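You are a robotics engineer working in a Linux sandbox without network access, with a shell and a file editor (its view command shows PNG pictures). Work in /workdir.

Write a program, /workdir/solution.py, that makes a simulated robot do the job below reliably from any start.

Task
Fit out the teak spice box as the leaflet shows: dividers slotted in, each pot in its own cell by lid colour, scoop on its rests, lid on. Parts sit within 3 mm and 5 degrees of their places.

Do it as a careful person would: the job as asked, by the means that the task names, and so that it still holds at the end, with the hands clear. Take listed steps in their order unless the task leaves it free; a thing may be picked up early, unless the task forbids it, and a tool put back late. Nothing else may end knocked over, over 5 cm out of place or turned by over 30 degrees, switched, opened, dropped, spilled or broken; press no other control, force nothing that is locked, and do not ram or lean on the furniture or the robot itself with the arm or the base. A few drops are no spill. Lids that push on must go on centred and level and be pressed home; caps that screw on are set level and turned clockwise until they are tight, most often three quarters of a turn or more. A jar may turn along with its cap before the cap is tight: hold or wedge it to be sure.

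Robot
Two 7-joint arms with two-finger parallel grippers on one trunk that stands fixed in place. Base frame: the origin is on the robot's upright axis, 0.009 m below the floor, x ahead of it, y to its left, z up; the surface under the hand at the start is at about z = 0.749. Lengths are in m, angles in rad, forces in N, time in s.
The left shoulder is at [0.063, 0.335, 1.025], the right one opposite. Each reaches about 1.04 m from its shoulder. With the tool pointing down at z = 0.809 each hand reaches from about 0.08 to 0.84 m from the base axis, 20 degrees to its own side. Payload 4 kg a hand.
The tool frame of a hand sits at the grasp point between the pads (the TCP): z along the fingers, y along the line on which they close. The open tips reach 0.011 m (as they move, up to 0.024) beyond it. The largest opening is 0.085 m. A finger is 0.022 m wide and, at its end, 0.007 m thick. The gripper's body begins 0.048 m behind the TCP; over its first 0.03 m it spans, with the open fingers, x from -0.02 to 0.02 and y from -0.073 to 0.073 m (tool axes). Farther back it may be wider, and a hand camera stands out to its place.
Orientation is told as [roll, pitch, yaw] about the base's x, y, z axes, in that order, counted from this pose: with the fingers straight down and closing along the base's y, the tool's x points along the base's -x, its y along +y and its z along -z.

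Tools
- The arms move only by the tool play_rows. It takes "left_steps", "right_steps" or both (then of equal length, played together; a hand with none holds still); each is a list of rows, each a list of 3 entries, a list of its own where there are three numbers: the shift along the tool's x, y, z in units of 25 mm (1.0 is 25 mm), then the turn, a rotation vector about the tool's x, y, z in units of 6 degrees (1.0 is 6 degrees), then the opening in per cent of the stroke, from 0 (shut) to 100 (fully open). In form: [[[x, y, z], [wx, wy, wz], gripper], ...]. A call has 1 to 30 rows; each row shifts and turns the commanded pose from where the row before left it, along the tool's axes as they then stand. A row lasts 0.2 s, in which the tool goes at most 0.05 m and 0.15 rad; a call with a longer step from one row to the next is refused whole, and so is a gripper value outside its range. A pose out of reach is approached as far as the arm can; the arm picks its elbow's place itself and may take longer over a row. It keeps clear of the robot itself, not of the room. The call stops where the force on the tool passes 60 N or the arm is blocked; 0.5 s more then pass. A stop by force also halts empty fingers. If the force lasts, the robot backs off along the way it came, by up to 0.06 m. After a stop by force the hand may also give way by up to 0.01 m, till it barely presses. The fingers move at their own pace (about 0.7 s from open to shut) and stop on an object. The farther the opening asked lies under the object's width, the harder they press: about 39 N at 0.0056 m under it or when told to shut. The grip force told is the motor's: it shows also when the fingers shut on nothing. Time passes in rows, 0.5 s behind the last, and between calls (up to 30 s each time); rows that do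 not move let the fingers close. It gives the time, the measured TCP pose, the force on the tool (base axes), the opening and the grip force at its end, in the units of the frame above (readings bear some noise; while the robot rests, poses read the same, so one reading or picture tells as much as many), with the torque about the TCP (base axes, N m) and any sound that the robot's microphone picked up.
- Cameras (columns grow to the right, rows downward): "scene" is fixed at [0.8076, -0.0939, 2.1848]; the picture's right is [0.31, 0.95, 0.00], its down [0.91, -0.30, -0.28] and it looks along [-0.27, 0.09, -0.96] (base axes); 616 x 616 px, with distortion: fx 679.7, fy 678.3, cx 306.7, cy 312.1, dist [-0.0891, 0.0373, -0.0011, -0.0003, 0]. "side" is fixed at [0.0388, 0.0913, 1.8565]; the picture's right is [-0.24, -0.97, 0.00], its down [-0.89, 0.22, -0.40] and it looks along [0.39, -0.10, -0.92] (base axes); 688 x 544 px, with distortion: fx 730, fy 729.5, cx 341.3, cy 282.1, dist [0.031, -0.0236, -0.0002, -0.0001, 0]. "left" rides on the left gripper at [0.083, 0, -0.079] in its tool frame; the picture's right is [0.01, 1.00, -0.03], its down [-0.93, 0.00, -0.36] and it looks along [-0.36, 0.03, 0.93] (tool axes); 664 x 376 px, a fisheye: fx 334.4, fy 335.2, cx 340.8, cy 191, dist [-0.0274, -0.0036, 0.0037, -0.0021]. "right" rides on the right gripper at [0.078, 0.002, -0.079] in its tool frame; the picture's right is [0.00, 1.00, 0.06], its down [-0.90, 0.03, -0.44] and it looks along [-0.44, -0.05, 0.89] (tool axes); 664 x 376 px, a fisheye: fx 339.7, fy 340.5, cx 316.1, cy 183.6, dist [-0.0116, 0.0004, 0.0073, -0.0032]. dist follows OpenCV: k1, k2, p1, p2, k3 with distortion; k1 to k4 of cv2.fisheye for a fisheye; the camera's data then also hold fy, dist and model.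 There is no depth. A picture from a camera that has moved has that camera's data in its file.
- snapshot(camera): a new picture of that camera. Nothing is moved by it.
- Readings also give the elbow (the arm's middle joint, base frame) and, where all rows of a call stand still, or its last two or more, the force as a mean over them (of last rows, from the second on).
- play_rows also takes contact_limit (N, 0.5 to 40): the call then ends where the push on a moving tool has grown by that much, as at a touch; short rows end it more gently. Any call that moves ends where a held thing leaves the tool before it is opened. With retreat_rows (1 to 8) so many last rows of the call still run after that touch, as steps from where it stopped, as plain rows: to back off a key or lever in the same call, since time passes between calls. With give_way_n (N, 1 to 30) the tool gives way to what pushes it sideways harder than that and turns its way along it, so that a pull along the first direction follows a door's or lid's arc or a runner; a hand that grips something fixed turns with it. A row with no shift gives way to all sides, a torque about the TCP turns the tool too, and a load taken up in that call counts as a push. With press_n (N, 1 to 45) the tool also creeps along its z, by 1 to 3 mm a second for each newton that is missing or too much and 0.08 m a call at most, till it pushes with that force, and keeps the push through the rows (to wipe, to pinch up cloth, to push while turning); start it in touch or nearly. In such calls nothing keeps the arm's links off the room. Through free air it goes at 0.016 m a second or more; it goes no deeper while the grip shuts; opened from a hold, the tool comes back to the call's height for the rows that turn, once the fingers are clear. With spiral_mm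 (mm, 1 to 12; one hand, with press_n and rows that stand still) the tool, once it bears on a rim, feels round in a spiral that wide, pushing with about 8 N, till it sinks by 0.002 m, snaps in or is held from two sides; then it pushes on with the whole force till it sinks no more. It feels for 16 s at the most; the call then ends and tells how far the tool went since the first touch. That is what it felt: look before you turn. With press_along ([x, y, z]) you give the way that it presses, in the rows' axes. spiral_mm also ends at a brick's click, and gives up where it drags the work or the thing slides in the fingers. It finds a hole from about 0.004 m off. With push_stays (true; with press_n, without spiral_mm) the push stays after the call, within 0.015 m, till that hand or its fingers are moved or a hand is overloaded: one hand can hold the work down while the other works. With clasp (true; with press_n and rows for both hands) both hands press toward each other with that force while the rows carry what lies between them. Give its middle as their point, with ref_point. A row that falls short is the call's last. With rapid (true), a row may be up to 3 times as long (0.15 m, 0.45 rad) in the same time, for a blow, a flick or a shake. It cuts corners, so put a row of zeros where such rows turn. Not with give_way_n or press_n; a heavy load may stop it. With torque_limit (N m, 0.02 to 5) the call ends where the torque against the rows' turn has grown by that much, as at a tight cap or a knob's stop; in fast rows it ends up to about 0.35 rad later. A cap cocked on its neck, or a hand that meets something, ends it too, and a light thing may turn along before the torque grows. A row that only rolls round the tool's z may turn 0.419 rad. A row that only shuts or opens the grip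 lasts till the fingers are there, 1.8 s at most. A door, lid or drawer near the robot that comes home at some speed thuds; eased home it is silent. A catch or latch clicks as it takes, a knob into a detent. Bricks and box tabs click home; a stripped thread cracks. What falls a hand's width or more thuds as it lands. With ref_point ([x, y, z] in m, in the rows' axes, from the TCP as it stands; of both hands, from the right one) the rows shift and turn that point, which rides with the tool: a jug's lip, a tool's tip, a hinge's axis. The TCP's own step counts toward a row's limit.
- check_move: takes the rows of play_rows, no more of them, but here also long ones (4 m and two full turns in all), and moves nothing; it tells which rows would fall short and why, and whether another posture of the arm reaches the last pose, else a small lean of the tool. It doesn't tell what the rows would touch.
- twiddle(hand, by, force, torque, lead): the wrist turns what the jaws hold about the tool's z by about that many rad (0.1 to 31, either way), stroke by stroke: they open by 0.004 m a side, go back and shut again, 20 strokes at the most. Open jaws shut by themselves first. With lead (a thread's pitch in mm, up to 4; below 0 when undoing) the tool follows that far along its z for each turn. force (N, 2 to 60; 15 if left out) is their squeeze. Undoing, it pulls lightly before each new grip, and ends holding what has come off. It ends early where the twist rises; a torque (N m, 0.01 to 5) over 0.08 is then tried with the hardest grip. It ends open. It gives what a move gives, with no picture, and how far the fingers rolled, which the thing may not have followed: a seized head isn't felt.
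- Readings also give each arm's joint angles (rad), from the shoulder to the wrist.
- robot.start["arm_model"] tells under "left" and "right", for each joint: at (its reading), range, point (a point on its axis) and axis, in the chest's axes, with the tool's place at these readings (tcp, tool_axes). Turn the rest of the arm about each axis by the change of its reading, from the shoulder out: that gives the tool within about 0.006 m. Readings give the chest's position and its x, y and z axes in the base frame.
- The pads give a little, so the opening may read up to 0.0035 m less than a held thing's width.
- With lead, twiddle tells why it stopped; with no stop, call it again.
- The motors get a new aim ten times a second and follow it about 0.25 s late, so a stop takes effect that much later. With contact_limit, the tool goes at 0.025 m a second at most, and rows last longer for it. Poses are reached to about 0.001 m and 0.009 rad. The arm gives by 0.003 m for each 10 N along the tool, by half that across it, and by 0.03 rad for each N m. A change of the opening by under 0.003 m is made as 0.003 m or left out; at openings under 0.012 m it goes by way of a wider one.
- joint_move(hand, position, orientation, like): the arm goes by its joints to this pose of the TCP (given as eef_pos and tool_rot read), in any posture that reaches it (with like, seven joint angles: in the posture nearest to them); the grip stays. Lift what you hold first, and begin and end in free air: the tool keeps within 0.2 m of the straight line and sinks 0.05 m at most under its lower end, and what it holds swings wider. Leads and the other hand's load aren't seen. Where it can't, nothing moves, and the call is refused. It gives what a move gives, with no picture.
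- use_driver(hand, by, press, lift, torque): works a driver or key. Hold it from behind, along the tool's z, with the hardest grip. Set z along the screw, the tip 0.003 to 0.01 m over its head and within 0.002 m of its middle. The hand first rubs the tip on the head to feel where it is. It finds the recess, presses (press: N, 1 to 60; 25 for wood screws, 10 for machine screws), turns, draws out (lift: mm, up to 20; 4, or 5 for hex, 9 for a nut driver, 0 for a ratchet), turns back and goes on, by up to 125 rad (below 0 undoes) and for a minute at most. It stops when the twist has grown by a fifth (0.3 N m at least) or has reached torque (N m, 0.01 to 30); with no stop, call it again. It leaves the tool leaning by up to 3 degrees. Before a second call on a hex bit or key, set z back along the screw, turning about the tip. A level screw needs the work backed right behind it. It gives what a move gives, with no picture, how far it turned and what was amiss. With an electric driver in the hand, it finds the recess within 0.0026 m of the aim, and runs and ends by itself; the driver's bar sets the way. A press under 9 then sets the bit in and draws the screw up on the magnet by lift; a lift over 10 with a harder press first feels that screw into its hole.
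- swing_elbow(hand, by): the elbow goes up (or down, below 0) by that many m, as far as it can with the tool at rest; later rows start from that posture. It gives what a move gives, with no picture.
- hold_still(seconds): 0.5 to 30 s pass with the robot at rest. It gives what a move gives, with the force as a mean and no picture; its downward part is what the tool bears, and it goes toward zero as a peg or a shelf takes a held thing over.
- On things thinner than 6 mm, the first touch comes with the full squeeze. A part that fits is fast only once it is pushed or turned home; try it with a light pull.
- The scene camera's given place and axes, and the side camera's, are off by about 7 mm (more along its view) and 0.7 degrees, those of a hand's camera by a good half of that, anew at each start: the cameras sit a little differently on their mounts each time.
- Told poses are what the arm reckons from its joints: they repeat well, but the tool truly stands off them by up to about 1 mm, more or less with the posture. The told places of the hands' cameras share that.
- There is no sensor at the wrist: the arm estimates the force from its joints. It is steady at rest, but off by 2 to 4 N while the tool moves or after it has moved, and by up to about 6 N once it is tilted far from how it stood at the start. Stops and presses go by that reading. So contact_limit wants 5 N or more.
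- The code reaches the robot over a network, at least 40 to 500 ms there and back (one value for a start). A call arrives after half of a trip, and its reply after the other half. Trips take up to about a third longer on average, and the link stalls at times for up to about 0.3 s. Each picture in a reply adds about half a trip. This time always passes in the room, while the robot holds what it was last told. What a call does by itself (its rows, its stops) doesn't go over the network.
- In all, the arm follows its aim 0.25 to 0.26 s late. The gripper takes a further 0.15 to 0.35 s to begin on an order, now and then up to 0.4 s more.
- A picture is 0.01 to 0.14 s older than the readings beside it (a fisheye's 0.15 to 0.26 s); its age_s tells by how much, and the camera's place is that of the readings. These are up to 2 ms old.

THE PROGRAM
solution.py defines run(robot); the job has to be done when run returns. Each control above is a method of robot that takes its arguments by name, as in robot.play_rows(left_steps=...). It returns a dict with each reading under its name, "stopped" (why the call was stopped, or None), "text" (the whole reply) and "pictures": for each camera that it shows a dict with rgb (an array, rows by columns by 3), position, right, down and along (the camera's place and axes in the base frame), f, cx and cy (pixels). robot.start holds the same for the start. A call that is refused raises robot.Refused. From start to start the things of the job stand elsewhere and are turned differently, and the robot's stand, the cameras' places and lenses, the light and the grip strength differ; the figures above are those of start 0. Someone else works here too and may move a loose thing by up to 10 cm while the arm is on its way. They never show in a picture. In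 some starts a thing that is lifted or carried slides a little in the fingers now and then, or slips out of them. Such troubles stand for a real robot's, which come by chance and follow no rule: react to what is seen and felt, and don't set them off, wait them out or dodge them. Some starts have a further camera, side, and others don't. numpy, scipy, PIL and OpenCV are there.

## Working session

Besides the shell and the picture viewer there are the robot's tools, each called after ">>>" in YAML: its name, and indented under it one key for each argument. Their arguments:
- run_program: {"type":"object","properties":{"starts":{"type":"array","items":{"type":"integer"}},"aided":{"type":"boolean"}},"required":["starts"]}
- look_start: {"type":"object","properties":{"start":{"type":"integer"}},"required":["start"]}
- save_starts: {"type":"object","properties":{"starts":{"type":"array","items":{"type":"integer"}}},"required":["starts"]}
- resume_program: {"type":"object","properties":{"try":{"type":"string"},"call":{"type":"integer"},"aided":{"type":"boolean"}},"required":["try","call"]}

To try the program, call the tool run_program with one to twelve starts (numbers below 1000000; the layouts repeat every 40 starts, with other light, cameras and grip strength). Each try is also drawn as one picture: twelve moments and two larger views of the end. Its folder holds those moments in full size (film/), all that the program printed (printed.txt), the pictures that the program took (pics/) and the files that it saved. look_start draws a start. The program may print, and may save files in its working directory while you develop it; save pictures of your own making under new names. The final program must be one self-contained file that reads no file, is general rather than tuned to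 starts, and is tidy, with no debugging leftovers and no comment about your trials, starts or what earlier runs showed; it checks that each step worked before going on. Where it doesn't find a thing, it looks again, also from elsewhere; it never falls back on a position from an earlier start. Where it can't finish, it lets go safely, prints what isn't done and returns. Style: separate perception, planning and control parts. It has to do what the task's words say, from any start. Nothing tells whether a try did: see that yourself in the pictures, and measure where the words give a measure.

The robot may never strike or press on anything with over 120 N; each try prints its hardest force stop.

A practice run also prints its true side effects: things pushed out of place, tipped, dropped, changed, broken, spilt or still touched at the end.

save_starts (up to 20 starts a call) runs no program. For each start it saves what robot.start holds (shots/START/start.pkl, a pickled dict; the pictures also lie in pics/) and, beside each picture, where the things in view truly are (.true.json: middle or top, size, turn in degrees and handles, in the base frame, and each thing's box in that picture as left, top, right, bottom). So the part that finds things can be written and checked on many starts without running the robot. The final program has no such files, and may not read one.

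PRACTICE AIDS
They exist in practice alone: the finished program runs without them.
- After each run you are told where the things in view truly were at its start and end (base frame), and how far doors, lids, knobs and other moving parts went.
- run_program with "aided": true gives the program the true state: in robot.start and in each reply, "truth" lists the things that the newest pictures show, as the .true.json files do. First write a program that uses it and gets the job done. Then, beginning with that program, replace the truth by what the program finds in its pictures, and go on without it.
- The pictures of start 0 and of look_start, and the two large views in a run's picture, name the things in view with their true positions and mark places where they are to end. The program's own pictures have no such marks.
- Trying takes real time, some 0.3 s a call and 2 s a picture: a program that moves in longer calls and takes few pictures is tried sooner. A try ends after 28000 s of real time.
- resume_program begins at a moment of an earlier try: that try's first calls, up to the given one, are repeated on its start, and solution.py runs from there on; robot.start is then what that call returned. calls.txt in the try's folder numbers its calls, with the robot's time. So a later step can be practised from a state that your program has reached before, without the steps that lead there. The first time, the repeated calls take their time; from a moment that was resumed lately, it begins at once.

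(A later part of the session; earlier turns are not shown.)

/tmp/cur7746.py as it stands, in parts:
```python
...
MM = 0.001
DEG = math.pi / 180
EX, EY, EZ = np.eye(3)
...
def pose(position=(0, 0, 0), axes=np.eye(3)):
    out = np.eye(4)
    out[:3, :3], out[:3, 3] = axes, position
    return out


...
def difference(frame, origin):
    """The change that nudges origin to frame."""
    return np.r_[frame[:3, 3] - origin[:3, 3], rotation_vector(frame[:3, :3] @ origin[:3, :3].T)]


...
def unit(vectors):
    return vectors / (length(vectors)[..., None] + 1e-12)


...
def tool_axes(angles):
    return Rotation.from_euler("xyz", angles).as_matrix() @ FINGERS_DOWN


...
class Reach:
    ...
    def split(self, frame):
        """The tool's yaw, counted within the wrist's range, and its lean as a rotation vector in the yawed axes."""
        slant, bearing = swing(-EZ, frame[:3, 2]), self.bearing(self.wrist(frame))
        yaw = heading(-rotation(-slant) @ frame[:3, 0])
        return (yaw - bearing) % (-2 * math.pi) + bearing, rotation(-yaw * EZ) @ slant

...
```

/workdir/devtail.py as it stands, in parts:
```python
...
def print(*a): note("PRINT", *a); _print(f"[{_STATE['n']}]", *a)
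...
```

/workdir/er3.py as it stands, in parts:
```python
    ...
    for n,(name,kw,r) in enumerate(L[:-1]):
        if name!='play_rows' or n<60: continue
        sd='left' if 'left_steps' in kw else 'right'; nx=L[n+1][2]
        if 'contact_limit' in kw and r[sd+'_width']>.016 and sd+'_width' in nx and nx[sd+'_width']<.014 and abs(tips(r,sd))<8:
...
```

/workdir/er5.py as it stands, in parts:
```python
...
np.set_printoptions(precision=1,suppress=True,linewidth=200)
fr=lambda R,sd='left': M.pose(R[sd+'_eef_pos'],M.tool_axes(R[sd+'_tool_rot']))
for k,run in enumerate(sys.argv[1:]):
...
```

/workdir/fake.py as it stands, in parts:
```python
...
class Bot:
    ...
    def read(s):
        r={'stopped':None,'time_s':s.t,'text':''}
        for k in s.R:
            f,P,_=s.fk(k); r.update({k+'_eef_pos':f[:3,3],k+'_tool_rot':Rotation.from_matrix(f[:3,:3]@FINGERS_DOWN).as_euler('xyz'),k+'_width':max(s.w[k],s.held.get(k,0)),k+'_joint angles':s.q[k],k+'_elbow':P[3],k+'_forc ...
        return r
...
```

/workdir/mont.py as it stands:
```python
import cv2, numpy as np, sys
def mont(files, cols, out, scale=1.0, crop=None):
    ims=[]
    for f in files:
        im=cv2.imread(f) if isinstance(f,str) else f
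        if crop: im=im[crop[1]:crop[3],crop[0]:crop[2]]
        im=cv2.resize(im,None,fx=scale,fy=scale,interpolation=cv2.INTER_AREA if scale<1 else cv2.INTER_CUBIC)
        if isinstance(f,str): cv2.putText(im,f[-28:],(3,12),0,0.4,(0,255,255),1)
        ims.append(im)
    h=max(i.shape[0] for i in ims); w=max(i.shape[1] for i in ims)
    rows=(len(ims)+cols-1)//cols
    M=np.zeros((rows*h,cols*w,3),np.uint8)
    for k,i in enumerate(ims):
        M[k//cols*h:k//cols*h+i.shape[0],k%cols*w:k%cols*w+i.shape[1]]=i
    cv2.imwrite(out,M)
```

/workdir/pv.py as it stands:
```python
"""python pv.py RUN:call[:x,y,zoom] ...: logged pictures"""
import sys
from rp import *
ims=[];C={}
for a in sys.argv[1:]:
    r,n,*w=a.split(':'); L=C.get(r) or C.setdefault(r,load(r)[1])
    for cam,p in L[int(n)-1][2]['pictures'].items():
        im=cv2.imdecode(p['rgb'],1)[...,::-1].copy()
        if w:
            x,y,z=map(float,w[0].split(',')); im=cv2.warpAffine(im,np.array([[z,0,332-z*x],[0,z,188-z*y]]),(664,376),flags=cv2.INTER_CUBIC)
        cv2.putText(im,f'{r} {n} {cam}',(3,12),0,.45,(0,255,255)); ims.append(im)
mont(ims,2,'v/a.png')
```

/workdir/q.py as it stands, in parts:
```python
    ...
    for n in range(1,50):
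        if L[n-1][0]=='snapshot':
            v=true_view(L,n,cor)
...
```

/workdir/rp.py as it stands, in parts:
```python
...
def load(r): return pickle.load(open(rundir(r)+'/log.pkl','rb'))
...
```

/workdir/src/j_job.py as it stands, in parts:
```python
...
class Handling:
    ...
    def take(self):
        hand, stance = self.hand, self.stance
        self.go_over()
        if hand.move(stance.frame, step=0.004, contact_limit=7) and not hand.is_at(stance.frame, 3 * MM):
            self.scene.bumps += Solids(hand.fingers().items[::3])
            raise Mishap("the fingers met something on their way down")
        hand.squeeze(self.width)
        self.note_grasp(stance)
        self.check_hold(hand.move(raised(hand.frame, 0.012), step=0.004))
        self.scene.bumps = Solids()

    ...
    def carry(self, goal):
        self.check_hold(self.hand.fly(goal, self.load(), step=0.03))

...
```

```bash
cd /workdir && python pv.py 024/149:636 024/149:641 024/149:656 024/149:665 024/149:683 024/149:682 024/149:714 024/149:713; awk '/===== scoop/{f=1} f' runs/024_start149/notes.txt | grep "track  True scoop" | awk 'NR>1' | sed 's/.*moved//' | tr -d '[]' | awk '{s+=$5; printf "%.0f ", s} END {print ""}'; cat src/b_shapes.py | sed -n 100,236p
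```

```text
-44 -45 -46 -34 -34 -30 -30 -30 -30 -34 -34 -36 -36 -36 -30 -30 -56 -55 -51 -51 -53 -52 -51 -51 -51 -62 -62 -63 -63 -51 -52 -53 -53 -51 -51 -49 -65 -65 -50 -50 -51 -51 -50 -50 -53 -53 -53 -59 -59 -53 -53 -59 -58 -57 -57 -51 -51 -51 -53 -53 -67 -66 -56 -56 -51 -51 -56 -56 -57 -51 -51 -58 -57 -55 -54 -59 -59 -56 -56 -57 -53 -53 -51 -51 -53 -53 -53 -53 -55 -55 
        edges.append(line((x, sign * half, 3), (x, sign * half, DIVIDER_HEIGHT), 2))
        edges += [line((x, y + sign * 3.2, 15), (x, y + sign * 3.2, 3 + 0.8 * notched_edge), 2) for y in notches]
        edges += [line((x, y, 15), (x, y + sign * 2.5, 15), 1) for y in notches]
    solids = Solids([block((-face, face), (-half, half), (0, DIVIDER_HEIGHT))])
    return Shape(kind, solids, np.vstack(edges), line((0, -half, 15), (0, half, 15), 20))


def pot_shape():
    edges = [ring(19.5, POT_HEIGHT, 32), ring(CAP_RADIUS, CAP_FOOT, 24), ring(25.5, 35.4, 28), ring(25.3, 3.3, 24)]
    solids = Solids([drum(CAP_RADIUS, 35.3, POT_HEIGHT), drum(25.3, 2.5, 35.3)])
    barrels = [(pose(), CAP_RADIUS, CAP_FOOT, POT_HEIGHT, 4), (pose(), 25.4, 4, 34, 7)]
    return Shape("pot", solids, np.vstack(edges), line((0, 0, 0), (0, 0, POT_HEIGHT), 7), barrels)


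def chain(points):
    return np.vstack([line(start, end, 1) for start, end in zip(points, points[1:])])


def scoop_shape():
    """A round handle, and a round head with a hollow that opens at its top and its end."""
    def around(radius, angles, y):
        return chain(np.c_[radius * np.sin(angles * DEG), y + 0 * angles, radius * np.cos(angles * DEG)])

    lip, corner, span = -64.7, 55.5, np.linspace(-1, 1, 9)
    sweep = np.linspace(-1.5, 1.5, 13)
    edges = [around(11.3, np.linspace(corner, 360 - corner, 11), lip), around(3.7, np.linspace(0, 360, 7), 64.4),
             around(11.4, corner * np.sin(sweep), lip + 19.4 * np.cos(sweep) ** 0.75),
             chain(np.c_[9.2 * span, lip + 0 * span, 4.8 * span ** 2 + 3.5 * span ** 6 - 2])]
    solids = [drum(HANDLE_RADIUS, -45, 63, ALONG_Y), drum(10.8, -45.2, -43.2, ALONG_Y),
              block((-7.7, 7.7), (-64.5, -45), (-7.7, -2)), block((-3.5, 3.5), (-64.5, -45), (-10.5, -2))]
    solids += [block((sign * 8.5, sign * 10.5), (-64.5, -45), (-3.5, 3.5)) for sign in SIGNS]
    barrels = [(ALONG_Y, HANDLE_RADIUS, -36, 60, 12), (ALONG_Y, BOWL_RADIUS, -58, -44, 3)]
    return Shape("scoop", Solids(solids), np.vstack(edges), line((0, -65, 0), (0, 65, 0), 9), barrels)


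def lid_shape():
    edges = [rectangle(x, y, z, 11) for x, y in ((126.0, 141.0), (118.95, 133.8)) for z in (0, LID_HEIGHT)]
    solids = [block((-119, 119), (-12.7, 12.7), (45, 47.8)), drum(KNOB_RADIUS, 52, KNOB_TOP)]
    for sign in SIGNS:
        edges.append(line((-118, sign * 12.7, 47.8), (118, sign * 12.7, 47.8), 14))
        solids += [block((sign * 118.95, sign * 126), (-141, 141), (0, LID_HEIGHT)),
                   block((-126, 126), (sign * 133.8, sign * 141), (0, LID_HEIGHT))]
    return Shape("lid", Solids(solids), np.vstack(edges), line((-126, 0, 46), (126, 0, 46), 9))


def leaflet_shape():
    """The sheet, with x upward on it, and the outline of its drawing of the filled box."""
    sheet = [(0, 211, 0), (0, -211, 0), (300.5, -211, 0), (300.5, 211, 0)]
    drawing = [(158.8, -21.8, 0), (151.5, -86.1, 0), (98.2, -78.7, 0), (105.8, -14.4, 0)]
    edges = [line(corners[i - 1], corners[i], pieces) for corners, pieces in ((sheet, 12), (drawing, 4))
             for i in range(4)]
    solids = Solids([block((0, 300), (-211, 211), (-30, -1))])
    return Shape("leaflet", solids, np.vstack(edges), line((0, 0, 0), (300, 0, 0), 5))


BOX, POT, SCOOP, LID, LEAFLET = box_shape(), pot_shape(), scoop_shape(), lid_shape(), leaflet_shape()
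SHORT = divider_shape("short divider", 93.6, (-PITCH / 2, PITCH / 2), DIVIDER_HEIGHT)
LONG = divider_shape("long divider", 124.6, (-PITCH, 0, PITCH), 0)
DIVIDERS = (SHORT, LONG)
SCOOP_HOLDERS = Solids(block((-12, 12), (sign * 25, sign * 35), (-15, 2)) for sign in SIGNS)
KIT = {LID: 1, POT: 12, LONG: 2, SHORT: 3, SCOOP: 1}

LIGHT_WOOD = (195, 152, 98)     # dividers and scoop
LID_COLOURS = {"black": (68, 66, 66), "blue": (68, 108, 185), "brown": (132, 90, 64), "green": (65, 135, 68),
               "grey": (165, 163, 163), "orange": (235, 128, 42), "pink": (232, 158, 175), "purple": (120, 78, 152),
               "red": (205, 52, 48), "teal": (52, 145, 145), "white": (240, 238, 238), "yellow": (240, 210, 45)}


@dataclass(eq=False)
class Thing:
    shape: Shape
    frame: np.ndarray
    scale: float
    colour: np.ndarray = None
    label: str = ""

    @property
    def middle(self):
        return self.core().mean(0)

    def core(self):
        return carry(self.frame, self.shape.core[:, :3] * self.scale)

    def solids(self):
        return self.shape.solids.placed(self.frame, self.scale)

    def points(self, local_mm):
        return carry(self.frame, np.multiply(local_mm, MM * self.scale))

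    def lowest(self):
        return self.solids().skin()[:, 2].min()

    def swatch(self):
        """Points where the part's own colour shows from above: that of a pot's lid, or that of the wood."""
        if self.shape is POT:
            rings = [(13, 64), (17, 64)] if lean(self.frame) < 50 * DEG else [(21.2, 50), (21.2, 58)]
            points = self.points(np.vstack([ring(*size, 24) for size in rings])[:, :3] / MM)
            return points[~self.solids().hide(self.middle + 100 * EZ, points, 0.0)]
        columns = self.core()[1:-1, None] + np.arange(18)[:, None] * MM * EZ
        outside = self.solids().distance(columns).reshape(columns.shape[:2]) > 0
        return columns[np.arange(len(columns)), outside.argmax(1)]

    def rolled(self, angle):
        """A copy, turned about the y axis through its middle."""
        middle = pose(carry(inverse(self.frame), self.middle))
        return replace(self, frame=self.frame @ middle @ turned(angle * EY) @ inverse(middle))


def solids_of(things):
    return Solids(item for thing in things for item in thing.solids().items)


STROKE = 0.085
FINGERS_DOWN = np.diag([-1.0, 1.0, -1.0])


def tool_axes(angles):
    return Rotation.from_euler("xyz", angles).as_matrix() @ FINGERS_DOWN


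def tip_reach(opening):
    """How far the finger tips stand beyond the TCP; they swing on links."""
    return math.sqrt(0.0575 ** 2 - (opening / 2 - 0.0057) ** 2) - 0.033


def finger_solids(opening):
    inner, tip, solids = opening / 2 / MM, tip_reach(opening) / MM, []
    for sign in SIGNS:
        solids += [block((-11, 11), (sign * inner, sign * (inner + 7)), (tip - 38, tip)),
                   block((-9, 9), (sign * inner, sign * (inner + 12.5)), (tip - 38, tip - 10)),
                   block((-17, 17), (sign * inner, sign * (inner + 32)), (-48, tip - 38))]
    return Solids(solids)


WRIST_SOLIDS = Solids([block((-20, 20), (-73, 73), (-78, -48)), drum(45, -330, -78),
                       block((40, 105), (-25, 25), (-115, -65))])
OPEN_HAND = (WRIST_SOLIDS + finger_solids(STROKE)).skin()[::3]
```

View /workdir/v/a.png

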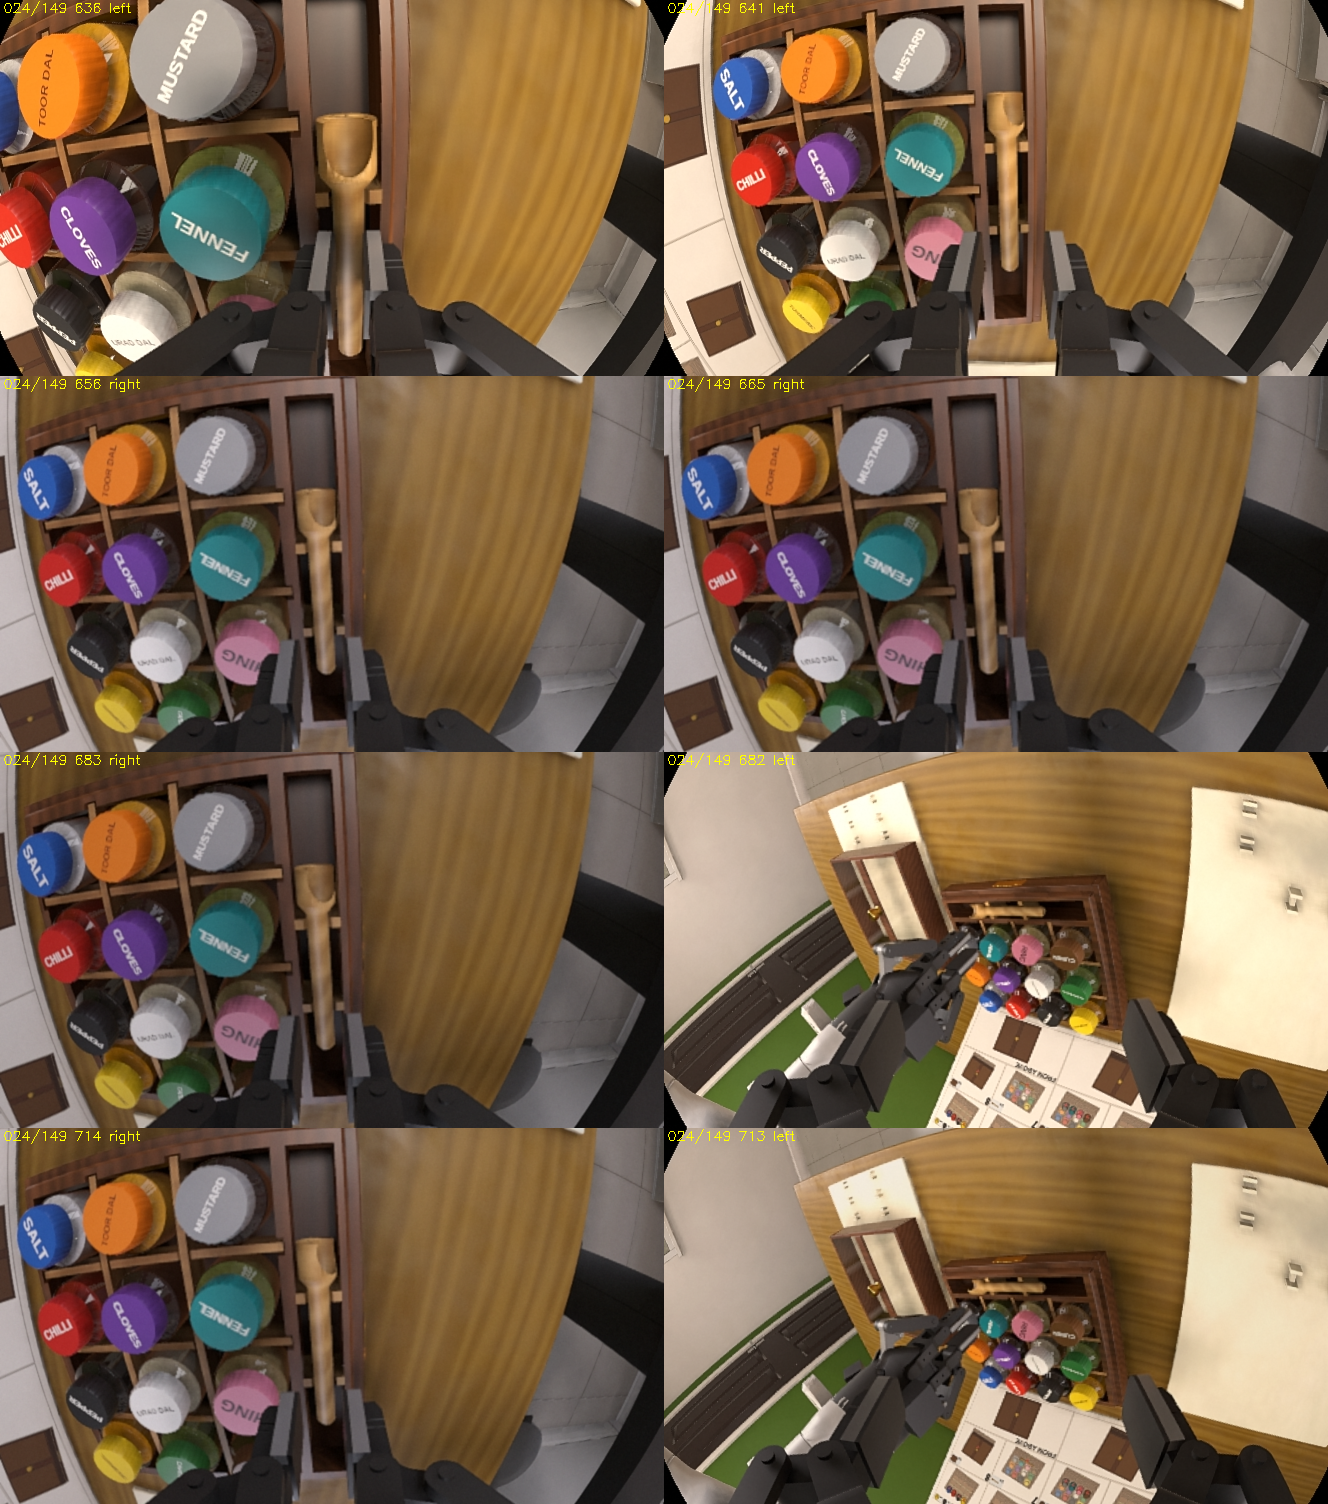

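```bash
cd /workdir && for d in runs/02[1-4]_*; do echo -n "$d s=$(grep -m1 calibrate $d/notes.txt | awk '{for(i=1;i<=NF;i++) if ($i=="box") print $(i-1)}') : "; awk '/===== scoop/{f=1} /===== lid/{f=0} f' $d/notes.txt | awk '/inserted/{g=1} g' | grep -E "track  True scoop|inserted" | awk '{ if ($0 ~ /inserted/) {printf "| "; s=0; last=""; next}; c=$1; sub(/.*moved/,""); gsub(/[\[\]]/,""); s+=$5; if (c==last) printf "%.1f ", s; last=c} END {print ""}' | cut -c1-400; done
```

```text
runs/021_start12 s=0.9267 : 
runs/021_start25 s=1.0135 : 
runs/021_start33 s=0.8692 : 
runs/021_start6 s=0.8669 : 
runs/022_start12 s=0.9261 : 
runs/022_start25 s=1.0133 : 
runs/022_start33 s=0.8693 : 
runs/022_start6 s=0.8666 : 
runs/023_start12 s=0.9264 : 
runs/023_start25 s=1.0131 : 
runs/023_start6 s=0.8672 : 
runs/024_start120 s=0.9124 : | 12.9 6.9 0.2 
runs/024_start121 s=0.9942 : | 7.6 0.8 
runs/024_start122 s=1.0042 : | -8.2 -4.8 -5.4 -10.1 -5.9 -7.2 -4.6 -5.5 0.0 
runs/024_start123 s=0.9007 : | 18.9 12.3 9.3 4.2 -0.4 
runs/024_start130 s=0.9026 : | -10.9 -9.1 -3.7 0.8 
runs/024_start131 s=0.9032 : | 11.5 8.4 5.3 -0.6 
runs/024_start136 s=0.9155 : | -21.1 -13.3 -1.5 
runs/024_start138 s=1.0091 : | 2.0 
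runs/024_start139 s=0.914 : | -6.7 -5.8 1.2 
runs/024_start142 s=0.8801 : | 13.0 5.8 -1.7 
runs/024_start146 s=0.8673 : | 13.5 1.7 
runs/024_start149 s=0.8872 : | -44.6 -34.4 -29.9 -29.9 -34.1 -36.0 -29.9 -55.4 -51.1 -52.5 -50.7 -62.3 -63.2 -51.6 -52.6 -50.9 -65.3 -50.5 -51.3 -50.3 -52.9 -59.3 -53.5 -58.3 -57.0 -50.8 -52.9 -66.1 -56.4 -50.8 -56.2 -51.0 -57.1 -54.4 -59.0 -55.8 -53.2 -51.1 -52.7 -53.0 -55.3 
```

```bash
cd /workdir && cat exp_tail.py; sed -n 60,100p src/b_shapes.py; ls runs | head -80 | tr '\n' ' '
```

```text
def _run(robot):
    job = Job(robot); lo = job.lookout; lo.get_bearings(); sc = job.scene
    place = places(list(LID_COLOURS))[-2]; sc.places = [place]; lo.survey_mats(); part = sc.of_shape(SCOOP)[0]; lo.warn_hands()
    rel = lambda: _d(inverse(place.frame(sc.box)) @ part.frame, pose())
    t, goal = job.prepare(place); H = Handling(lo, t); H.take(); H.carry(t.put.frame); H.insert(place); a = rel(); hand = H.hand
    H.let_go(t.put.gap); part.frame = place.frame(sc.box); H.look_back(); b = rel()
    note(f"EXP held {a} free {b}")
    for k in range(14):
        aim = 0 if abs(b[4]) > 3.5 else (8 if b[4] > 0 else -8); keep = part.frame; part.frame = part.rolled(-aim * DEG).frame
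        n = len(_LOG); H.turn_back(place); part.frame = keep; H.look_back(); c = rel()
        ws = [round(l[2][hand.side + "_width"] / MM, 1) for l in _LOG[n + 2:n + 4]]; fs = [np.round(l[2][hand.side + "_force"]) for l in _LOG[n + 1:n + 5]]
        note(f"EXP roll {b[4]:.1f} aim {b[4] + np.clip(aim - b[4], -5.5, 5.5):.1f} got {c[4]:.1f}  {c[:3]} {ws}", *fs); b = c

def rectangle(half_x, half_y, height, pieces):
    corners = [(half_x, half_y), (-half_x, half_y), (-half_x, -half_y), (half_x, -half_y)]
    return np.vstack([line((*corners[i - 1], height), (*corners[i], height), pieces) for i in range(4)])


def box_shape():
    side, back, wall, trough, front, groove = 121.35, 106.8, -73.9, -82.6, -110.2, 3.25
    solids = [block((-125.3, 125.3), (-140, 140), (0, FLOOR)), block((trough, wall), (-side, side), (0, RIM))]
    edges = [rectangle(125.3, 139.9, LEDGE, 8), rectangle(125.3, 139.9, 2.9, 8), rectangle(117.3, 131.9, LEDGE, 6)]
    for sign, inner in zip(SIGNS, (back, front)):
        solids += [block((inner, sign * 116), (-130.5, 130.5), (0, RIM)),
                   block((-116, 116), (sign * side, sign * 130.5), (0, RIM)),
                   block((inner, sign * 125.3), (-140, 140), (0, LEDGE)),
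                   block((-125.3, 125.3), (sign * side, sign * 140), (0, LEDGE)),
                   block((front, trough), (sign * 26.7, sign * 33.3), (0, SCOOP_AXIS_Z - HANDLE_RADIUS))]
        solids += [block(xs, (sign * 26.7, sign * 33.3), (0, 45.2)) for xs in ((front, front + 6), (trough - 6, trough))]
        edges += [line((x, sign * 40, RIM), (x, sign * 118, RIM), 4) for x in (front, trough)]
        edges += [line((front, sign * side, RIM), (trough, sign * side, RIM), 2)]
        for z in (RIM, FLOOR):
            edges += [line((x - 25, sign * side, z), (x + 25, sign * side, z), 3)
                      for x in GRID_X + PITCH * np.arange(-1, 2)]
            edges += [line((x, y - 25, z), (x, y + 25, z), 3)
                      for x in (back, wall) for y in sign * PITCH * np.array([0.5, 1.5])]
        lips = [(x, y + sign * groove) for x in (back, wall) for y in (-PITCH, 0, PITCH)]
        lips += [(GRID_X + x + sign * groove, y) for x in (-PITCH / 2, PITCH / 2) for y in (-side, side)]
        edges += [line((*lip, FLOOR + 4), (*lip, RIM - 5), 2) for lip in lips]
        edges += [line((x - 2.5, sign * y, 45.2), (x + 2.5, sign * y, 45.2), 1)
                  for x in (front + 3, trough - 3) for y in (26.7, 33.3)]
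    return Shape("box", Solids(solids), np.vstack(edges), line((0, -130, 5), (0, 130, 5), 9))


def divider_shape(kind, half, notches, notched_edge):
    face, edges = DIVIDER_HALF, []
    for z in (0, DIVIDER_HEIGHT):
        cuts = sorted([-half, half] + [y + 4.5 * sign for y in notches for sign in SIGNS if z == notched_edge])
        edges += [line((x, start, z), (x, end, z), round((end - start) / 14))
                  for x in (-face, face) for start, end in zip(cuts[::2], cuts[1::2])]
        edges += [line((-face, y, z), (face, y, z), 2 if abs(y) == half else 1) for y in cuts]
    for x, sign in itertools.product((-face, face), SIGNS):
        edges.append(line((x, sign * half, 3), (x, sign * half, DIVIDER_HEIGHT), 2))
003_start0 005_start0 006_start1 006_start2 006_start26 006_start29 007_start0 008_start0 008_start1 008_start2 009_start0 009_start1 009_start2 009_start26 009_start3 009_start39 009_start4 009_start5 010_start0 010_start1 010_start2 010_start26 011_start2 012_start10 012_start11 012_start12 012_start13 012_start14 012_start19 012_start21 012_start29 012_start37 012_start39 012_start6 012_start7 013_start7 014_start7 015_start0 016_start13 016_start17 016_start22 016_start3 016_start39 016_start8 017_start13 017_start14 017_start21 017_start39 017_start6 017_start7 018_start14 019_start12 019_start5 019_start9 020_start12 020_start5 020_start9 021_start12 021_start25 021_start33 021_start6 022_start12 022_start25 022_start33 022_start6 023_start12 023_start25 023_start6 024_start120 024_start121 024_start122 024_start123 024_start130 024_start131 024_start136 024_start138 024_start139 024_start142 024_start146 024_start149 
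```

```bash
cd /workdir && cat rp.py | head -30; cat > er6.py <<'E'
"""python er6.py RUN..: scoop turn: hand's turn, sideways place at release, roll change"""
import sys,re
from rp import *
for r in sys.argv[1:]:
    L=load(r)[1]; a,b=r.split('/'); N=open(f'runs/{a}_start{b}/notes.txt').read().split('\n')
    rolls={}
    for l in N:
        if 'track  True scoop' in l:
            n=int(l[1:].split()[0]); v=list(map(float,l.split('moved')[1].replace('[',' ').replace(']',' ').split())); rolls[n]=rolls.get(n,0)+v[4]
    rows=[]
    for n in sorted(rolls):
        c=L[n-7:n]
        if [x[0] for x in c]!=['play_rows']*5+['snapshot']*2 or 'contact_limit' not in L[n-8][1]: continue
        s='left' if 'left_steps' in c[0][1] else 'right'
        F=[pose(x[2][s+'_eef_pos'],tool_axes(x[2][s+'_tool_rot'])) for x in c[:3]]
        P=[carry(f,0.024*EZ) for f in F]; u=F[0][:3,1]*[1,1,0]; u=unit(u)*np.sign(u[0])
        if not rows: u0=u
        f=np.subtract(c[1][2][s+'_force'],c[2][2][s+'_force'])
        rows.append((n,(P[0]@u0)/MM,(P[1]@u0)/MM,(P[2]@u0)/MM,(P[1][2]-P[0][2])/MM,(P[2][2]-P[1][2])/MM,difference(F[1],F[0])[4]/DEG,rolls[n],f[0],f[2]))
    R=np.array(rows)
    if len(R)<3: continue
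    R[:,1:4]-=R[:,3].mean(); res=R[:,7]-R[:,6]
    print(r,s,len(R),'mean res',res.mean().round(1),'sd',res.std().round(1),'slope',np.polyfit(R[:,3],res,1)[0].round(1),'corr',[np.corrcoef(R[:,i],res)[0,1].round(2) for i in (1,2,3,4,5,6,8,9)],'sd x',R[:,3].std().round(2))
    if len(sys.argv)==2: print(np.c_[R,res].round(1))
E
python er6.py 024/149; python er6.py 021/{6,12,25,33} 022/{6,12,25,33} 023/{6,12,25} 024/122 | sed 's/np.float64//g'
```

```text
import os,sys,pickle,glob,types
os.environ.setdefault('OMP_NUM_THREADS','1'); os.environ.setdefault('OPENBLAS_NUM_THREADS','1')
import numpy as np, cv2
from mont import mont
def rundir(r): return r if os.path.isdir(r) else glob.glob('/workdir/runs/*'+r.replace('/','_start'))[0]
def load(r): return pickle.load(open(rundir(r)+'/log.pkl','rb'))
class End(BaseException): pass
class Fake:
    class Refused(Exception): pass
    def __init__(s,r,until=10**9): s.start,s.log=load(r); s.i=0; s.until=until
    def __getattr__(s,name):
        def call(**kw):
            if s.i>=min(len(s.log),s.until): raise End('end')
            n,k,c=s.log[s.i]; s.i+=1
            if n!=name or set(k)!=set(kw) or k.get('camera')!=kw.get('camera'): raise End(f'diverged at {s.i}: {name} vs {n}')
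            if isinstance(c,str): raise s.Refused(c)
            return {**c,'pictures':{k:{**p,'rgb':cv2.imdecode(p['rgb'],1)} for k,p in c['pictures'].items()}}
        return call
def module(src):
    M=types.ModuleType('sol'); sys.modules['sol']=M; exec(compile(open(src).read(),src,'exec'),M.__dict__); M._print=lambda *a:None; return M
def replay(r,until=10**9,src=None,hook=None):
    M=module(src or rundir(r)+'/solution.py'); M._STATE.update(replay=1,keep=1)
    init=M.Job.__init__
    def keep(self,robot): init(self,robot); M.job=self
    M.Job.__init__=keep
    if hook: hook(M)
    try: M.run(Fake(r,until))
    except End as e:
        if str(e)!='end': print(e)
    return MTraceback (most recent call last):
  File "/workdir/er6.py", line 15, in <module>
    F=[pose(x[2][s+'_eef_pos'],tool_axes(x[2][s+'_tool_rot'])) for x in c[:3]]
       ^^^^
NameError: name 'pose' is not defined
Traceback (most recent call last):
  File "/workdir/er6.py", line 15, in <module>
    F=[pose(x[2][s+'_eef_pos'],tool_axes(x[2][s+'_tool_rot'])) for x in c[:3]]
       ^^^^
NameError: name 'pose' is not defined
```

```bash
cd /workdir && sed -i 's/^from rp import \*/from rp import *\nglobals().update({k:v for k,v in module("solution.py").__dict__.items() if k not in ("print","__name__")})/' er6.py && python er6.py 024/149; python er6.py 021/{6,12,25,33} 022/{6,12,25,33} 023/{6,12,25} 024/122 | sed 's/np.float64//g'
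```

```text
024/149 right 40 mean res -5.6 sd 7.4 slope -6.6 corr [np.float64(-0.17), np.float64(-0.52), np.float64(-0.38), np.float64(-0.46), np.float64(-0.15), np.float64(0.2), np.float64(0.44), np.float64(-0.47)] sd x 0.42
[[ 656.     0.2   -0.4    0.1   -0.    -0.7    5.3   11.7   -1.9    1.1    6.4]
 [ 665.    -0.1   -0.3   -0.3   -0.    -0.6    5.3    4.5   -0.3    1.8   -0.8]
 [ 674.     0.4   -0.2   -0.5   -0.2   -0.4    5.4   -0.    -0.1    1.2   -5.5]
 [ 683.    -0.2   -0.2    0.     0.1   -0.7    5.4   -4.2   -1.     0.3   -9.6]
 [ 692.     0.3    0.4    0.3    0.3   -0.1    5.4   -1.9   -2.2    4.1   -7.3]
 [ 705.     0.    -0.2    0.     0.2   -0.7    5.3    5.6   -0.5    1.5    0.4]
 [ 714.     0.3   -0.1    0.2   -0.1   -0.5    5.5  -25.5   -2.1    2.2  -31. ]
 [ 723.    -0.1   -0.2   -0.     0.1   -0.6    5.1    4.2   -0.5    0.2   -0.9]
 [ 732.     0.    -0.3    0.4   -0.2   -0.5    5.5   -1.4   -1.5    1.4   -6.8]
 [ 741.     0.2   -0.6   -0.6   -0.2   -0.3    5.5    1.8    0.6    0.3   -3.7]
 [ 754.    -0.1    0.6    0.7    1.    -0.     5.4  -11.1   -2.4    4.1  -16.4]
 [ 763.     0.1   -0.4   -0.6   -0.3    0.1    5.6   -0.8   -0.2   -0.2   -6.4]
 [ 772.    -0.    -0.3   -0.3    0.1   -0.5    5.7   11.6    0.4    0.9    5.9]
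 [ 781.     0.2   -0.2    0.1   -0.3   -0.9    5.4   -1.    -0.1    1.6   -6.5]
 [ 790.    -0.3   -0.3   -0.2   -0.    -0.7    5.2    1.7    0.1    1.8   -3.5]
 [ 803.     0.     0.8    1.     1.    -1.8    5.2  -15.9   -3.2    2.5  -21.1]
 [ 812.    -0.    -0.2   -0.2   -0.1   -1.1    5.7   14.9   -1.5    2.     9.1]
 [ 821.     0.1   -0.1   -0.2    0.4   -1.2    5.3   -0.8   -0.9    2.2   -6.1]
 [ 830.    -0.1   -0.2   -0.3    0.1   -0.8    5.1    0.9   -1.6    0.5   -4.1]
 [ 839.    -0.2   -0.3   -0.4    0.2   -0.5    5.1   -2.6   -0.5    1.8   -7.7]
 [ 852.     0.     0.5    0.7    0.7   -1.3    5.1   -6.2   -2.5    1.9  -11.3]
 [ 861.     0.5   -0.3   -0.2   -0.5   -1.     5.7    5.8   -1.7    2.     0.1]
 [ 870.     0.6    0.2    0.2   -0.1   -0.1    5.6   -4.8   -2.7    3.3  -10.4]
 [ 879.     0.3    0.4    0.2    0.2   -1.1    5.2    1.2   -2.8    2.3   -3.9]
 [ 888.     0.1   -0.2   -0.2   -0.1   -0.8    5.6    6.2   -1.9    0.3    0.6]
 [ 901.     0.2   -0.3   -0.5    0.1   -0.6    5.7   -2.1   -0.6    1.7   -7.8]
 [ 910.     0.3    0.7    0.6    0.3   -0.     5.4  -13.2   -2.3    3.4  -18.7]
 [ 919.     0.1    0.3    1.1    0.1   -1.2    5.5    9.7    0.     0.8    4.2]
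 [ 928.    -0.    -0.4   -0.6   -0.3   -0.5    5.4    5.6    2.1    1.7    0.2]
 [ 937.    -0.1    0.2    0.3    0.5   -1.     5.3   -5.4   -0.4    2.3  -10.7]
 [ 950.    -0.2   -0.1   -0.3   -0.    -0.4    5.6    5.6    0.8    0.6    0.1]
 [ 959.     0.3    0.5    0.3    0.4   -0.1    5.2   -6.1   -2.4    3.4  -11.3]
 [ 968.    -0.4   -0.4   -0.2    0.2   -0.9    5.3    2.7   -0.3    0.2   -2.6]
 [ 977.    -0.1    0.5    0.4    0.5   -0.1    5.1   -4.6   -1.9    3.7   -9.8]
 [ 986.     0.1    0.1   -0.2    0.1   -1.1    5.1    3.2   -0.3    1.6   -1.8]
 [ 999.    -0.    -0.2    0.2   -0.1   -0.4    5.6    3.5   -2.4    1.4   -2.1]
 [1008.     0.2   -0.3   -0.2   -0.6   -0.7    5.4    2.1   -0.2    2.1   -3.3]
 [1017.    -0.    -0.3   -0.6    0.1   -0.8    5.4   -1.6    0.8    0.6   -7. ]
 [1026.    -0.1   -0.2   -0.4   -0.1   -0.7    5.1   -0.4   -0.7    1.8   -5.4]
 [1035.    -0.2   -0.1   -0.2    0.4   -0.9    5.1   -2.3   -1.4    2.1   -7.5]]
022/6 left 14 mean res 5.3 sd 5.9 slope -8.6 corr [(-0.04), (-0.49), (-0.39), (0.4), (-0.07), (-0.05), (0.19), (-0.42)] sd x 0.27
022/12 left 14 mean res 0.6 sd 8.4 slope -10.9 corr [(-0.18), (-0.4), (-0.45), (-0.35), (0.25), (0.41), (0.14), (-0.12)] sd x 0.35
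022/25 left 13 mean res 1.1 sd 6.5 slope -13.4 corr [(-0.12), (-0.83), (-0.86), (0.22), (-0.58), (-0.22), (0.57), (0.48)] sd x 0.42
022/33 left 14 mean res 3.1 sd 6.4 slope -23.6 corr [(0.15), (-0.8), (-0.81), (0.2), (0.26), (0.17), (0.15), (-0.3)] sd x 0.22
023/6 left 14 mean res 1.1 sd 8.4 slope 2.3 corr [(0.4), (0.3), (0.17), (-0.1), (0.39), (-0.36), (0.05), (-0.01)] sd x 0.61
023/12 left 14 mean res 0.2 sd 1.2 slope 0.5 corr [(0.16), (-0.52), (0.19), (-0.22), (0.38), (0.64), (-0.29), (0.27)] sd x 0.5
023/25 left 14 mean res -0.2 sd 1.3 slope -1.2 corr [(0.18), (-0.07), (-0.37), (0.1), (0.18), (-0.32), (0.29), (-0.24)] sd x 0.39
024/122 left 6 mean res -3.7 sd 4.0 slope -4.3 corr [(-0.2), (0.45), (-0.55), (0.69), (-0.73), (0.03), (-0.25), (0.74)] sd x 0.51
```

```bash
cd /workdir && awk '/===== white/{f=1} /===== scoop/{f=0} f' runs/024_start149/notes.txt | grep -v "   fit" | cut -c1-230 | head -75
```

```text
[301 723s] ===== white pot
[304 730s] track white True pot sup 0.73 0.73/92 moved [ 0.25 -0.75  0.68 -0.51 -0.06 -0.07]
[304 730s] take cost 0.45: left cost 0.07 gap 12.0 yaw -195 tilt 20 hold [ 5.87  0.   66.21] -> left cost 0.06 gap 6.0 yaw -202 tilt 20 hold [ 5.87  0.   66.21] 
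[308 741s]   width 35.3 of 35.9 err [ 0.04 -0.13 -0.28  0.01 -0.    0.41] force [0.9, -0.8, 3.1]
[310 745s] STOP stopped in row 4 (left hand): the held thing left the tool; the commanded pose is now the measured one [('left', [-2.3, -2.0, 0.2])]
[313 751s] PRINT white pot: it is not between the fingers
[313 751s] lose pot white
[313 751s] survey [0.64 0.28 0.84] cpu 69
[322 776s] track  True box sup 0.76 0.63/49 0.73/39 0.77/71 0.77/84 moved [ 0.39  0.65 -0.03 -0.    0.    0.06]
[322 776s] track grey True pot sup 0.86 0.80/97 0.83/97 0.86/99 0.86/98 moved [-0.12 -0.09  0.94 -0.19  0.15  0.03]
[322 776s] track teal True pot sup 0.81 0.76/97 0.80/97 0.80/81 0.80/97 moved [ 0.3  -0.47 -0.08 -1.01 -0.34  0.02]
[322 776s] track green True pot sup 0.76 0.74/99 0.76/88 0.77/98 0.72/98 moved [ 0.29 -0.45  0.04 -0.89 -0.38  0.01]
[322 776s] track pink True pot sup 0.79 0.75/94 0.75/98 0.78/79 0.80/99 moved [-1.16  0.66  0.28  0.83  1.11  0.01]
[322 776s] track brown True pot sup 0.79 0.72/97 0.78/97 0.83/73 0.78/98 moved [-0.18 -0.77  0.23 -1.12  0.1   0.08]
[322 776s] track  True scoop sup 0.76 0.75/61 0.73/62 0.74/62 0.73/60 moved [ 0.21 -0.06  0.36 -0.36 -0.79  0.05]
[322 776s] lead pot 0.74 (np.float64(0.75), 317, 0.1) [623.8 246.  763.4] lean 90.1 x [ 0.  0. -1.] z [-0.46 -0.89 -0.  ]
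[322 776s] lead pot 0.51 (np.float64(0.58), 104, 0.6) [716.4  44.7 762. ] lean 134.1 x [-0.06  0.7  -0.71] z [-0.12 -0.71 -0.7 ]
[322 776s] inspect [0.62 0.25 0.76] pot
[328 811s] track  True box sup 0.72 0.64/47 0.77/48 0.62/24 moved [ 0.19 -0.24 -0.07 -0.    0.    0.1 ]
[328 811s] track grey True pot sup 0.80 0.79/97 0.82/94 0.75/95 moved [-0.02 -0.32  0.   -0.02  0.   -0.01]
[328 811s] track  True scoop sup 0.69 0.74/55 0.62/61 0.65/60 moved [ 0.31 -0.11  0.22  0.26 -1.2   0.02]
[328 811s] colours yellow grey red orange teal purple green pink brown blue black white 19
[328 811s] add pot 0.65 (np.float64(0.67), 241, 0.1) [623.7 245.9 764.5] lean 90.2 x [-0.06  0.04 -1.  ] z [-0.44 -0.9  -0.  ] white [252.3  245.03 225.58]
[328 811s]   RESULT white pot None
[328 811s] ===== white pot
[334 844s] track white True pot sup 0.63 0.63/72 moved [-0.53  0.23  0.1  -1.89  0.91  2.  ]
[334 844s] take cost 3.50: right cost 1.05 gap 12.0 yaw -116 tilt 58 hold [-8.59  0.   65.77] -> right cost 0.51 gap 6.0 yaw -277 tilt 30 hold [-8.59  0.   65.77] 
[340 871s]   width 36.0 of 35.9 err [ 0.   -0.74  0.01 -0.03  0.25 -0.01] force [-1.6, 1.0, -0.5]
[344 879s] REFUSED joint_move it found no way there; nothing moved
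[346 880s] REFUSED joint_move it found no way there; nothing moved
[348 882s] REFUSED joint_move it found no way there; nothing moved
[350 884s] REFUSED joint_move it found no way there; nothing moved
[352 886s] REFUSED joint_move it found no way there; nothing moved
[354 890s] TEXT right hand out of reach, approached as far as the arm can: row 4 (row 4: joint 7 at its end (1 is at the shoulder); short by 0.003 m and 0.035 rad)
[356 892s] TEXT right hand out of reach, approached as far as the arm can: row 1 (row 1: joint 7 at its end (1 is at the shoulder); short by 0.004 m and 0.017 rad)
[356 892s]   SHORT right [-88.57 137.03  38.02  14.01 -57.14  -0.06] [ 0.74 -0.    0.88] [ 1.25  1.36  1.78  1.11  1.57 -1.36 -3.06]
[356 892s]   inserted [-88.57 137.04 105.92  14.   -57.14  -0.04] force [0.1, -1.1, -2.0] width 36.0
[357 893s] TEXT right hand out of reach, approached as far as the arm can: row 2 (row 2: joint 7 at its end (1 is at the shoulder); short by 0.013 m and 0.0 rad)
[357 893s]   SHORT right [ -0.9    0.6  -33.5   -0.11   0.04   0.4 ] [0.65 0.14 0.95] [ 1.25  1.35  1.78  1.1   1.57 -1.36 -3.06]
[358 893s] REFUSED joint_move it found no way there; nothing moved
[360 895s] REFUSED joint_move it found no way there; nothing moved
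[362 897s] REFUSED joint_move it found no way there; nothing moved
[364 898s] REFUSED joint_move it found no way there; nothing moved
[366 900s] REFUSED joint_move it found no way there; nothing moved
[373 919s] PRINT white pot: the hand does not get there
[373 919s] lose pot white
[373 919s] survey [0.62 0.25 0.76] cpu 106
[385 963s] track  True box sup 0.76 0.61/45 0.81/84 0.79/88 0.61/47 moved [-0.26  0.08  0.03  0.    0.   -0.06]
[385 963s] track grey True pot sup 0.86 0.81/99 0.84/98 0.85/80 0.84/98 moved [ 0.01  0.39 -0.97 -0.01 -0.    0.01]
[385 963s] track teal True pot sup 0.80 0.73/90 0.82/98 0.81/98 0.77/99 moved [ 0.02 -0.07 -0.49  0.    0.01 -0.  ]
[385 963s] track green True pot sup 0.77 0.74/98 0.78/88 0.75/99 0.73/98 moved [-0.   -0.11 -0.32 -0.01  0.   -0.  ]
[385 963s] track pink True pot sup 0.76 0.68/60 0.75/97 0.71/75 0.78/95 moved [ 0.02  0.03 -0.41 -0.02  0.01 -0.  ]
[385 963s] track brown True pot sup 0.78 0.72/97 0.77/97 0.82/74 0.76/98 moved [-0.03 -0.05 -0.23 -0.   -0.01 -0.  ]
[385 963s] track  True scoop sup 0.81 0.75/61 0.78/62 0.81/60 0.78/58 moved [-0.42  0.1  -0.39  0.23  0.92 -0.01]
[385 963s] lead pot 0.72 (np.float64(0.73), 340, 0.1) [627.3 244.8 763. ] lean 88.9 x [-0.01 -0.02 -1.  ] z [-0.41 -0.91  0.02]
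[385 963s] inspect [0.63 0.24 0.76] pot
[393 1002s] track  True box sup 0.74 0.65/41 0.78/75 0.56/12 moved [ 0.33 -0.27 -0.09 -0.   -0.    0.1 ]
[393 1002s] track grey True pot sup 0.81 0.82/97 0.80/68 0.77/92 moved [ 0.15 -0.36  0.72  0.03  0.   -0.  ]
[393 1002s] track  True scoop sup 0.72 0.70/53 0.72/63 0.66/60 moved [ 0.44 -0.17  0.36 -0.42  1.33 -0.09]
[393 1002s] colours yellow grey red orange teal purple green pink brown blue black white 19
[393 1002s] add pot 0.65 (np.float64(0.66), 244, 0.0) [627.3 245.3 764.5] lean 91.1 x [ 0.01  0.02 -1.  ] z [-0.4  -0.92 -0.02] white [252.3  245.03 225.58]
[393 1002s]   RESULT white pot None
[393 1002s] ===== white pot
[400 1039s] track white True pot sup 0.64 0.64/72 moved [ 0.84  0.34  0.34 -2.77  1.26 -1.5 ]
[400 1039s] take cost 3.31: right cost 0.87 gap 12.0 yaw -124 tilt 59 hold [-8.59  0.   65.77] -> right cost 0.51 gap 6.0 yaw -277 tilt 30 hold [-8.59  0.   65.77] 
[406 1066s]   width 35.5 of 35.9 err [ 0.12  0.49 -0.3   0.21 -0.17  0.09] force [-1.6, 2.9, 0.0]
[410 1074s] REFUSED joint_move it found no way there; nothing moved
[412 1076s] REFUSED joint_move it found no way there; nothing moved
[414 1078s] REFUSED joint_move it found no way there; nothing moved
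[416 1079s] REFUSED joint_move it found no way there; nothing moved
[418 1081s] REFUSED joint_move it found no way there; nothing moved
[420 1084s] TEXT right hand out of reach, approached as far as the arm can: row 2 (row 2: joint 7 at its end (1 is at the shoulder); short by 0.004 m and 0.052 rad)
[421 1085s] TEXT right hand out of reach, approached as far as the arm can: row 1 (row 1: joint 7 at its end (1 is at the shoulder); short by 0.004 m and 0.017 rad)
[421 1085s]   SHORT right [-84.63 139.41  39.26  15.15 -56.51   0.2 ] [ 0.74 -0.    0.87] [ 1.24  1.27  1.6   1.17  1.61 -1.24 -3.06]
[421 1085s]   inserted [-84.63 139.38 107.16  15.28 -56.48  -0.04] force [0.5, 0.3, -1.1] width 35.5
```

```bash
cd /workdir && cat > jl.py <<'E'
"""python jl.py RUN from to: joints per call"""
import sys
from rp import *
S,L=load(sys.argv[1])
for n in range(int(sys.argv[2]),int(sys.argv[3])+1):
    name,kw,c=L[n-1]
    if name=='snapshot': continue
    s=kw.get('hand') or ('left' if 'left_steps' in kw else 'right')
    if isinstance(c,str): print(n,name[:5],s[0],'REF',np.round(kw.get('position'),3),np.round(kw.get('orientation'),2),'like',np.round(kw.get('like'),2)); continue
    print(n,name[:5],s[0],len(kw.get(s+'_steps',[])),np.round(c[s+'_eef_pos'],3),np.round(c[s+'_tool_rot'],2),'q',np.round(c[s+'_joint angles'],2),'el',np.round(c[s+'_elbow'],2),*(['like',np.round(kw['like'],2)] if 'like' in kw else []),'STOP' if c['stopped'] else '')
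E
python jl.py 024/149 335 346 | sed 's/  */ /g'; awk '/===== white/{f=1} /===== scoop/{f=0} f' runs/024_start149/notes.txt | grep -E "take cost|RESULT|REFUSED" | cut -c1-230 | tail -18 | head -12
```

```text
335 play_ l 21 [0.723 0.294 1.308] [-0. 0.96 3.14] q [ 0.72 0.31 0.96 1.18 -0.44 0.83 0.22] el [0.16 0.25 1.42] 
336 play_ r 30 [0.607 0.112 0.909] [-0.06 0.56 -3.06] q [ 0.76 0.77 -0.1 1.33 0.65 0.68 -1.17] el [ 0.28 -0.13 1.33] 
337 play_ r 15 [0.612 0.209 0.843] [-0.13 1.01 -2.1 ] q [ 0.68 0.99 0.18 1.5 1.12 -0.68 -0.88] el [ 0.34 -0.11 1.25] 
338 play_ r 5 [0.612 0.211 0.811] [-0.13 1.01 -2.1 ] q [ 0.69 1.06 0.19 1.49 1.05 -0.71 -0.82] el [ 0.35 -0.1 1.23] 
339 play_ r 13 [0.609 0.211 0.776] [-0.14 1.01 -2.1 ] q [ 0.69 1.12 0.19 1.48 0.98 -0.74 -0.74] el [ 0.36 -0.09 1.21] 
340 play_ r 2 [0.609 0.21 0.775] [-0.14 1.01 -2.11] q [ 0.68 1.12 0.18 1.48 0.98 -0.74 -0.74] el [ 0.36 -0.09 1.2 ] 
341 play_ r 8 [0.608 0.211 0.788] [-0.14 1.01 -2.11] q [ 0.69 1.1 0.2 1.49 1. -0.74 -0.77] el [ 0.35 -0.09 1.22] 
342 play_ r 8 [0.608 0.21 0.904] [-0.14 1.01 -2.11] q [ 0.68 0.88 0.18 1.5 1.27 -0.64 -1.06] el [ 0.31 -0.13 1.29] 
343 play_ r 11 [0.631 0.168 0.911] [-0.09 0.71 -2.61] q [ 1.11 0.86 0.71 1.41 1.99 -0.47 -2.44] el [ 0.21 -0.04 1.3 ] 
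344 joint r REF [0.635 0.161 0.911] [-0.08 0.67 -2.68] like [ 0.76 0.79 0. 1.34 0.3 0.36 -0.51]
345 play_ r 3 [0.634 0.16 0.911] [-0.08 0.67 -2.69] q [ 1.17 0.91 0.83 1.37 2.07 -0.55 -2.66] el [ 0.2 -0.02 1.28] 
346 joint r REF [0.635 0.158 0.911] [-0.08 0.66 -2.71] like [ 0.76 0.79 0. 1.33 0.34 0.39 -0.59]
[423 1086s] REFUSED joint_move it found no way there; nothing moved
[425 1088s] REFUSED joint_move it found no way there; nothing moved
[427 1090s] REFUSED joint_move it found no way there; nothing moved
[429 1092s] REFUSED joint_move it found no way there; nothing moved
[431 1094s] REFUSED joint_move it found no way there; nothing moved
[459 1199s]   RESULT white pot None
[462 1222s] take cost 0.45: left cost 0.06 gap 12.0 yaw -195 tilt 20 hold [ 5.87  0.   66.21] -> left cost 0.06 gap 6.0 yaw -202 tilt 20 hold [ 5.87  0.   66.21] 
[480 1256s]   RESULT green pot [-0.54 -0.25  0.19 -0.02 -0.05  0.  ]
[483 1264s] take cost 0.46: left cost 0.07 gap 12.0 yaw -195 tilt 20 hold [ 5.87  0.   66.21] -> left cost 0.06 gap 6.0 yaw -217 tilt 20 hold [ 5.87  0.   66.21] 
[501 1301s]   RESULT grey pot [-0.2   0.31  0.71 -0.05 -0.07 -0.  ]
[504 1309s] take cost 0.46: left cost 0.07 gap 12.0 yaw -195 tilt 20 hold [ 5.87  0.   66.21] -> left cost 0.06 gap 6.0 yaw -217 tilt 20 hold [ 5.87  0.   66.21] 
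[525 1348s]   RESULT teal pot [ 0.56 -0.15  1.08 -0.07 -0.09 -0.  ]
```

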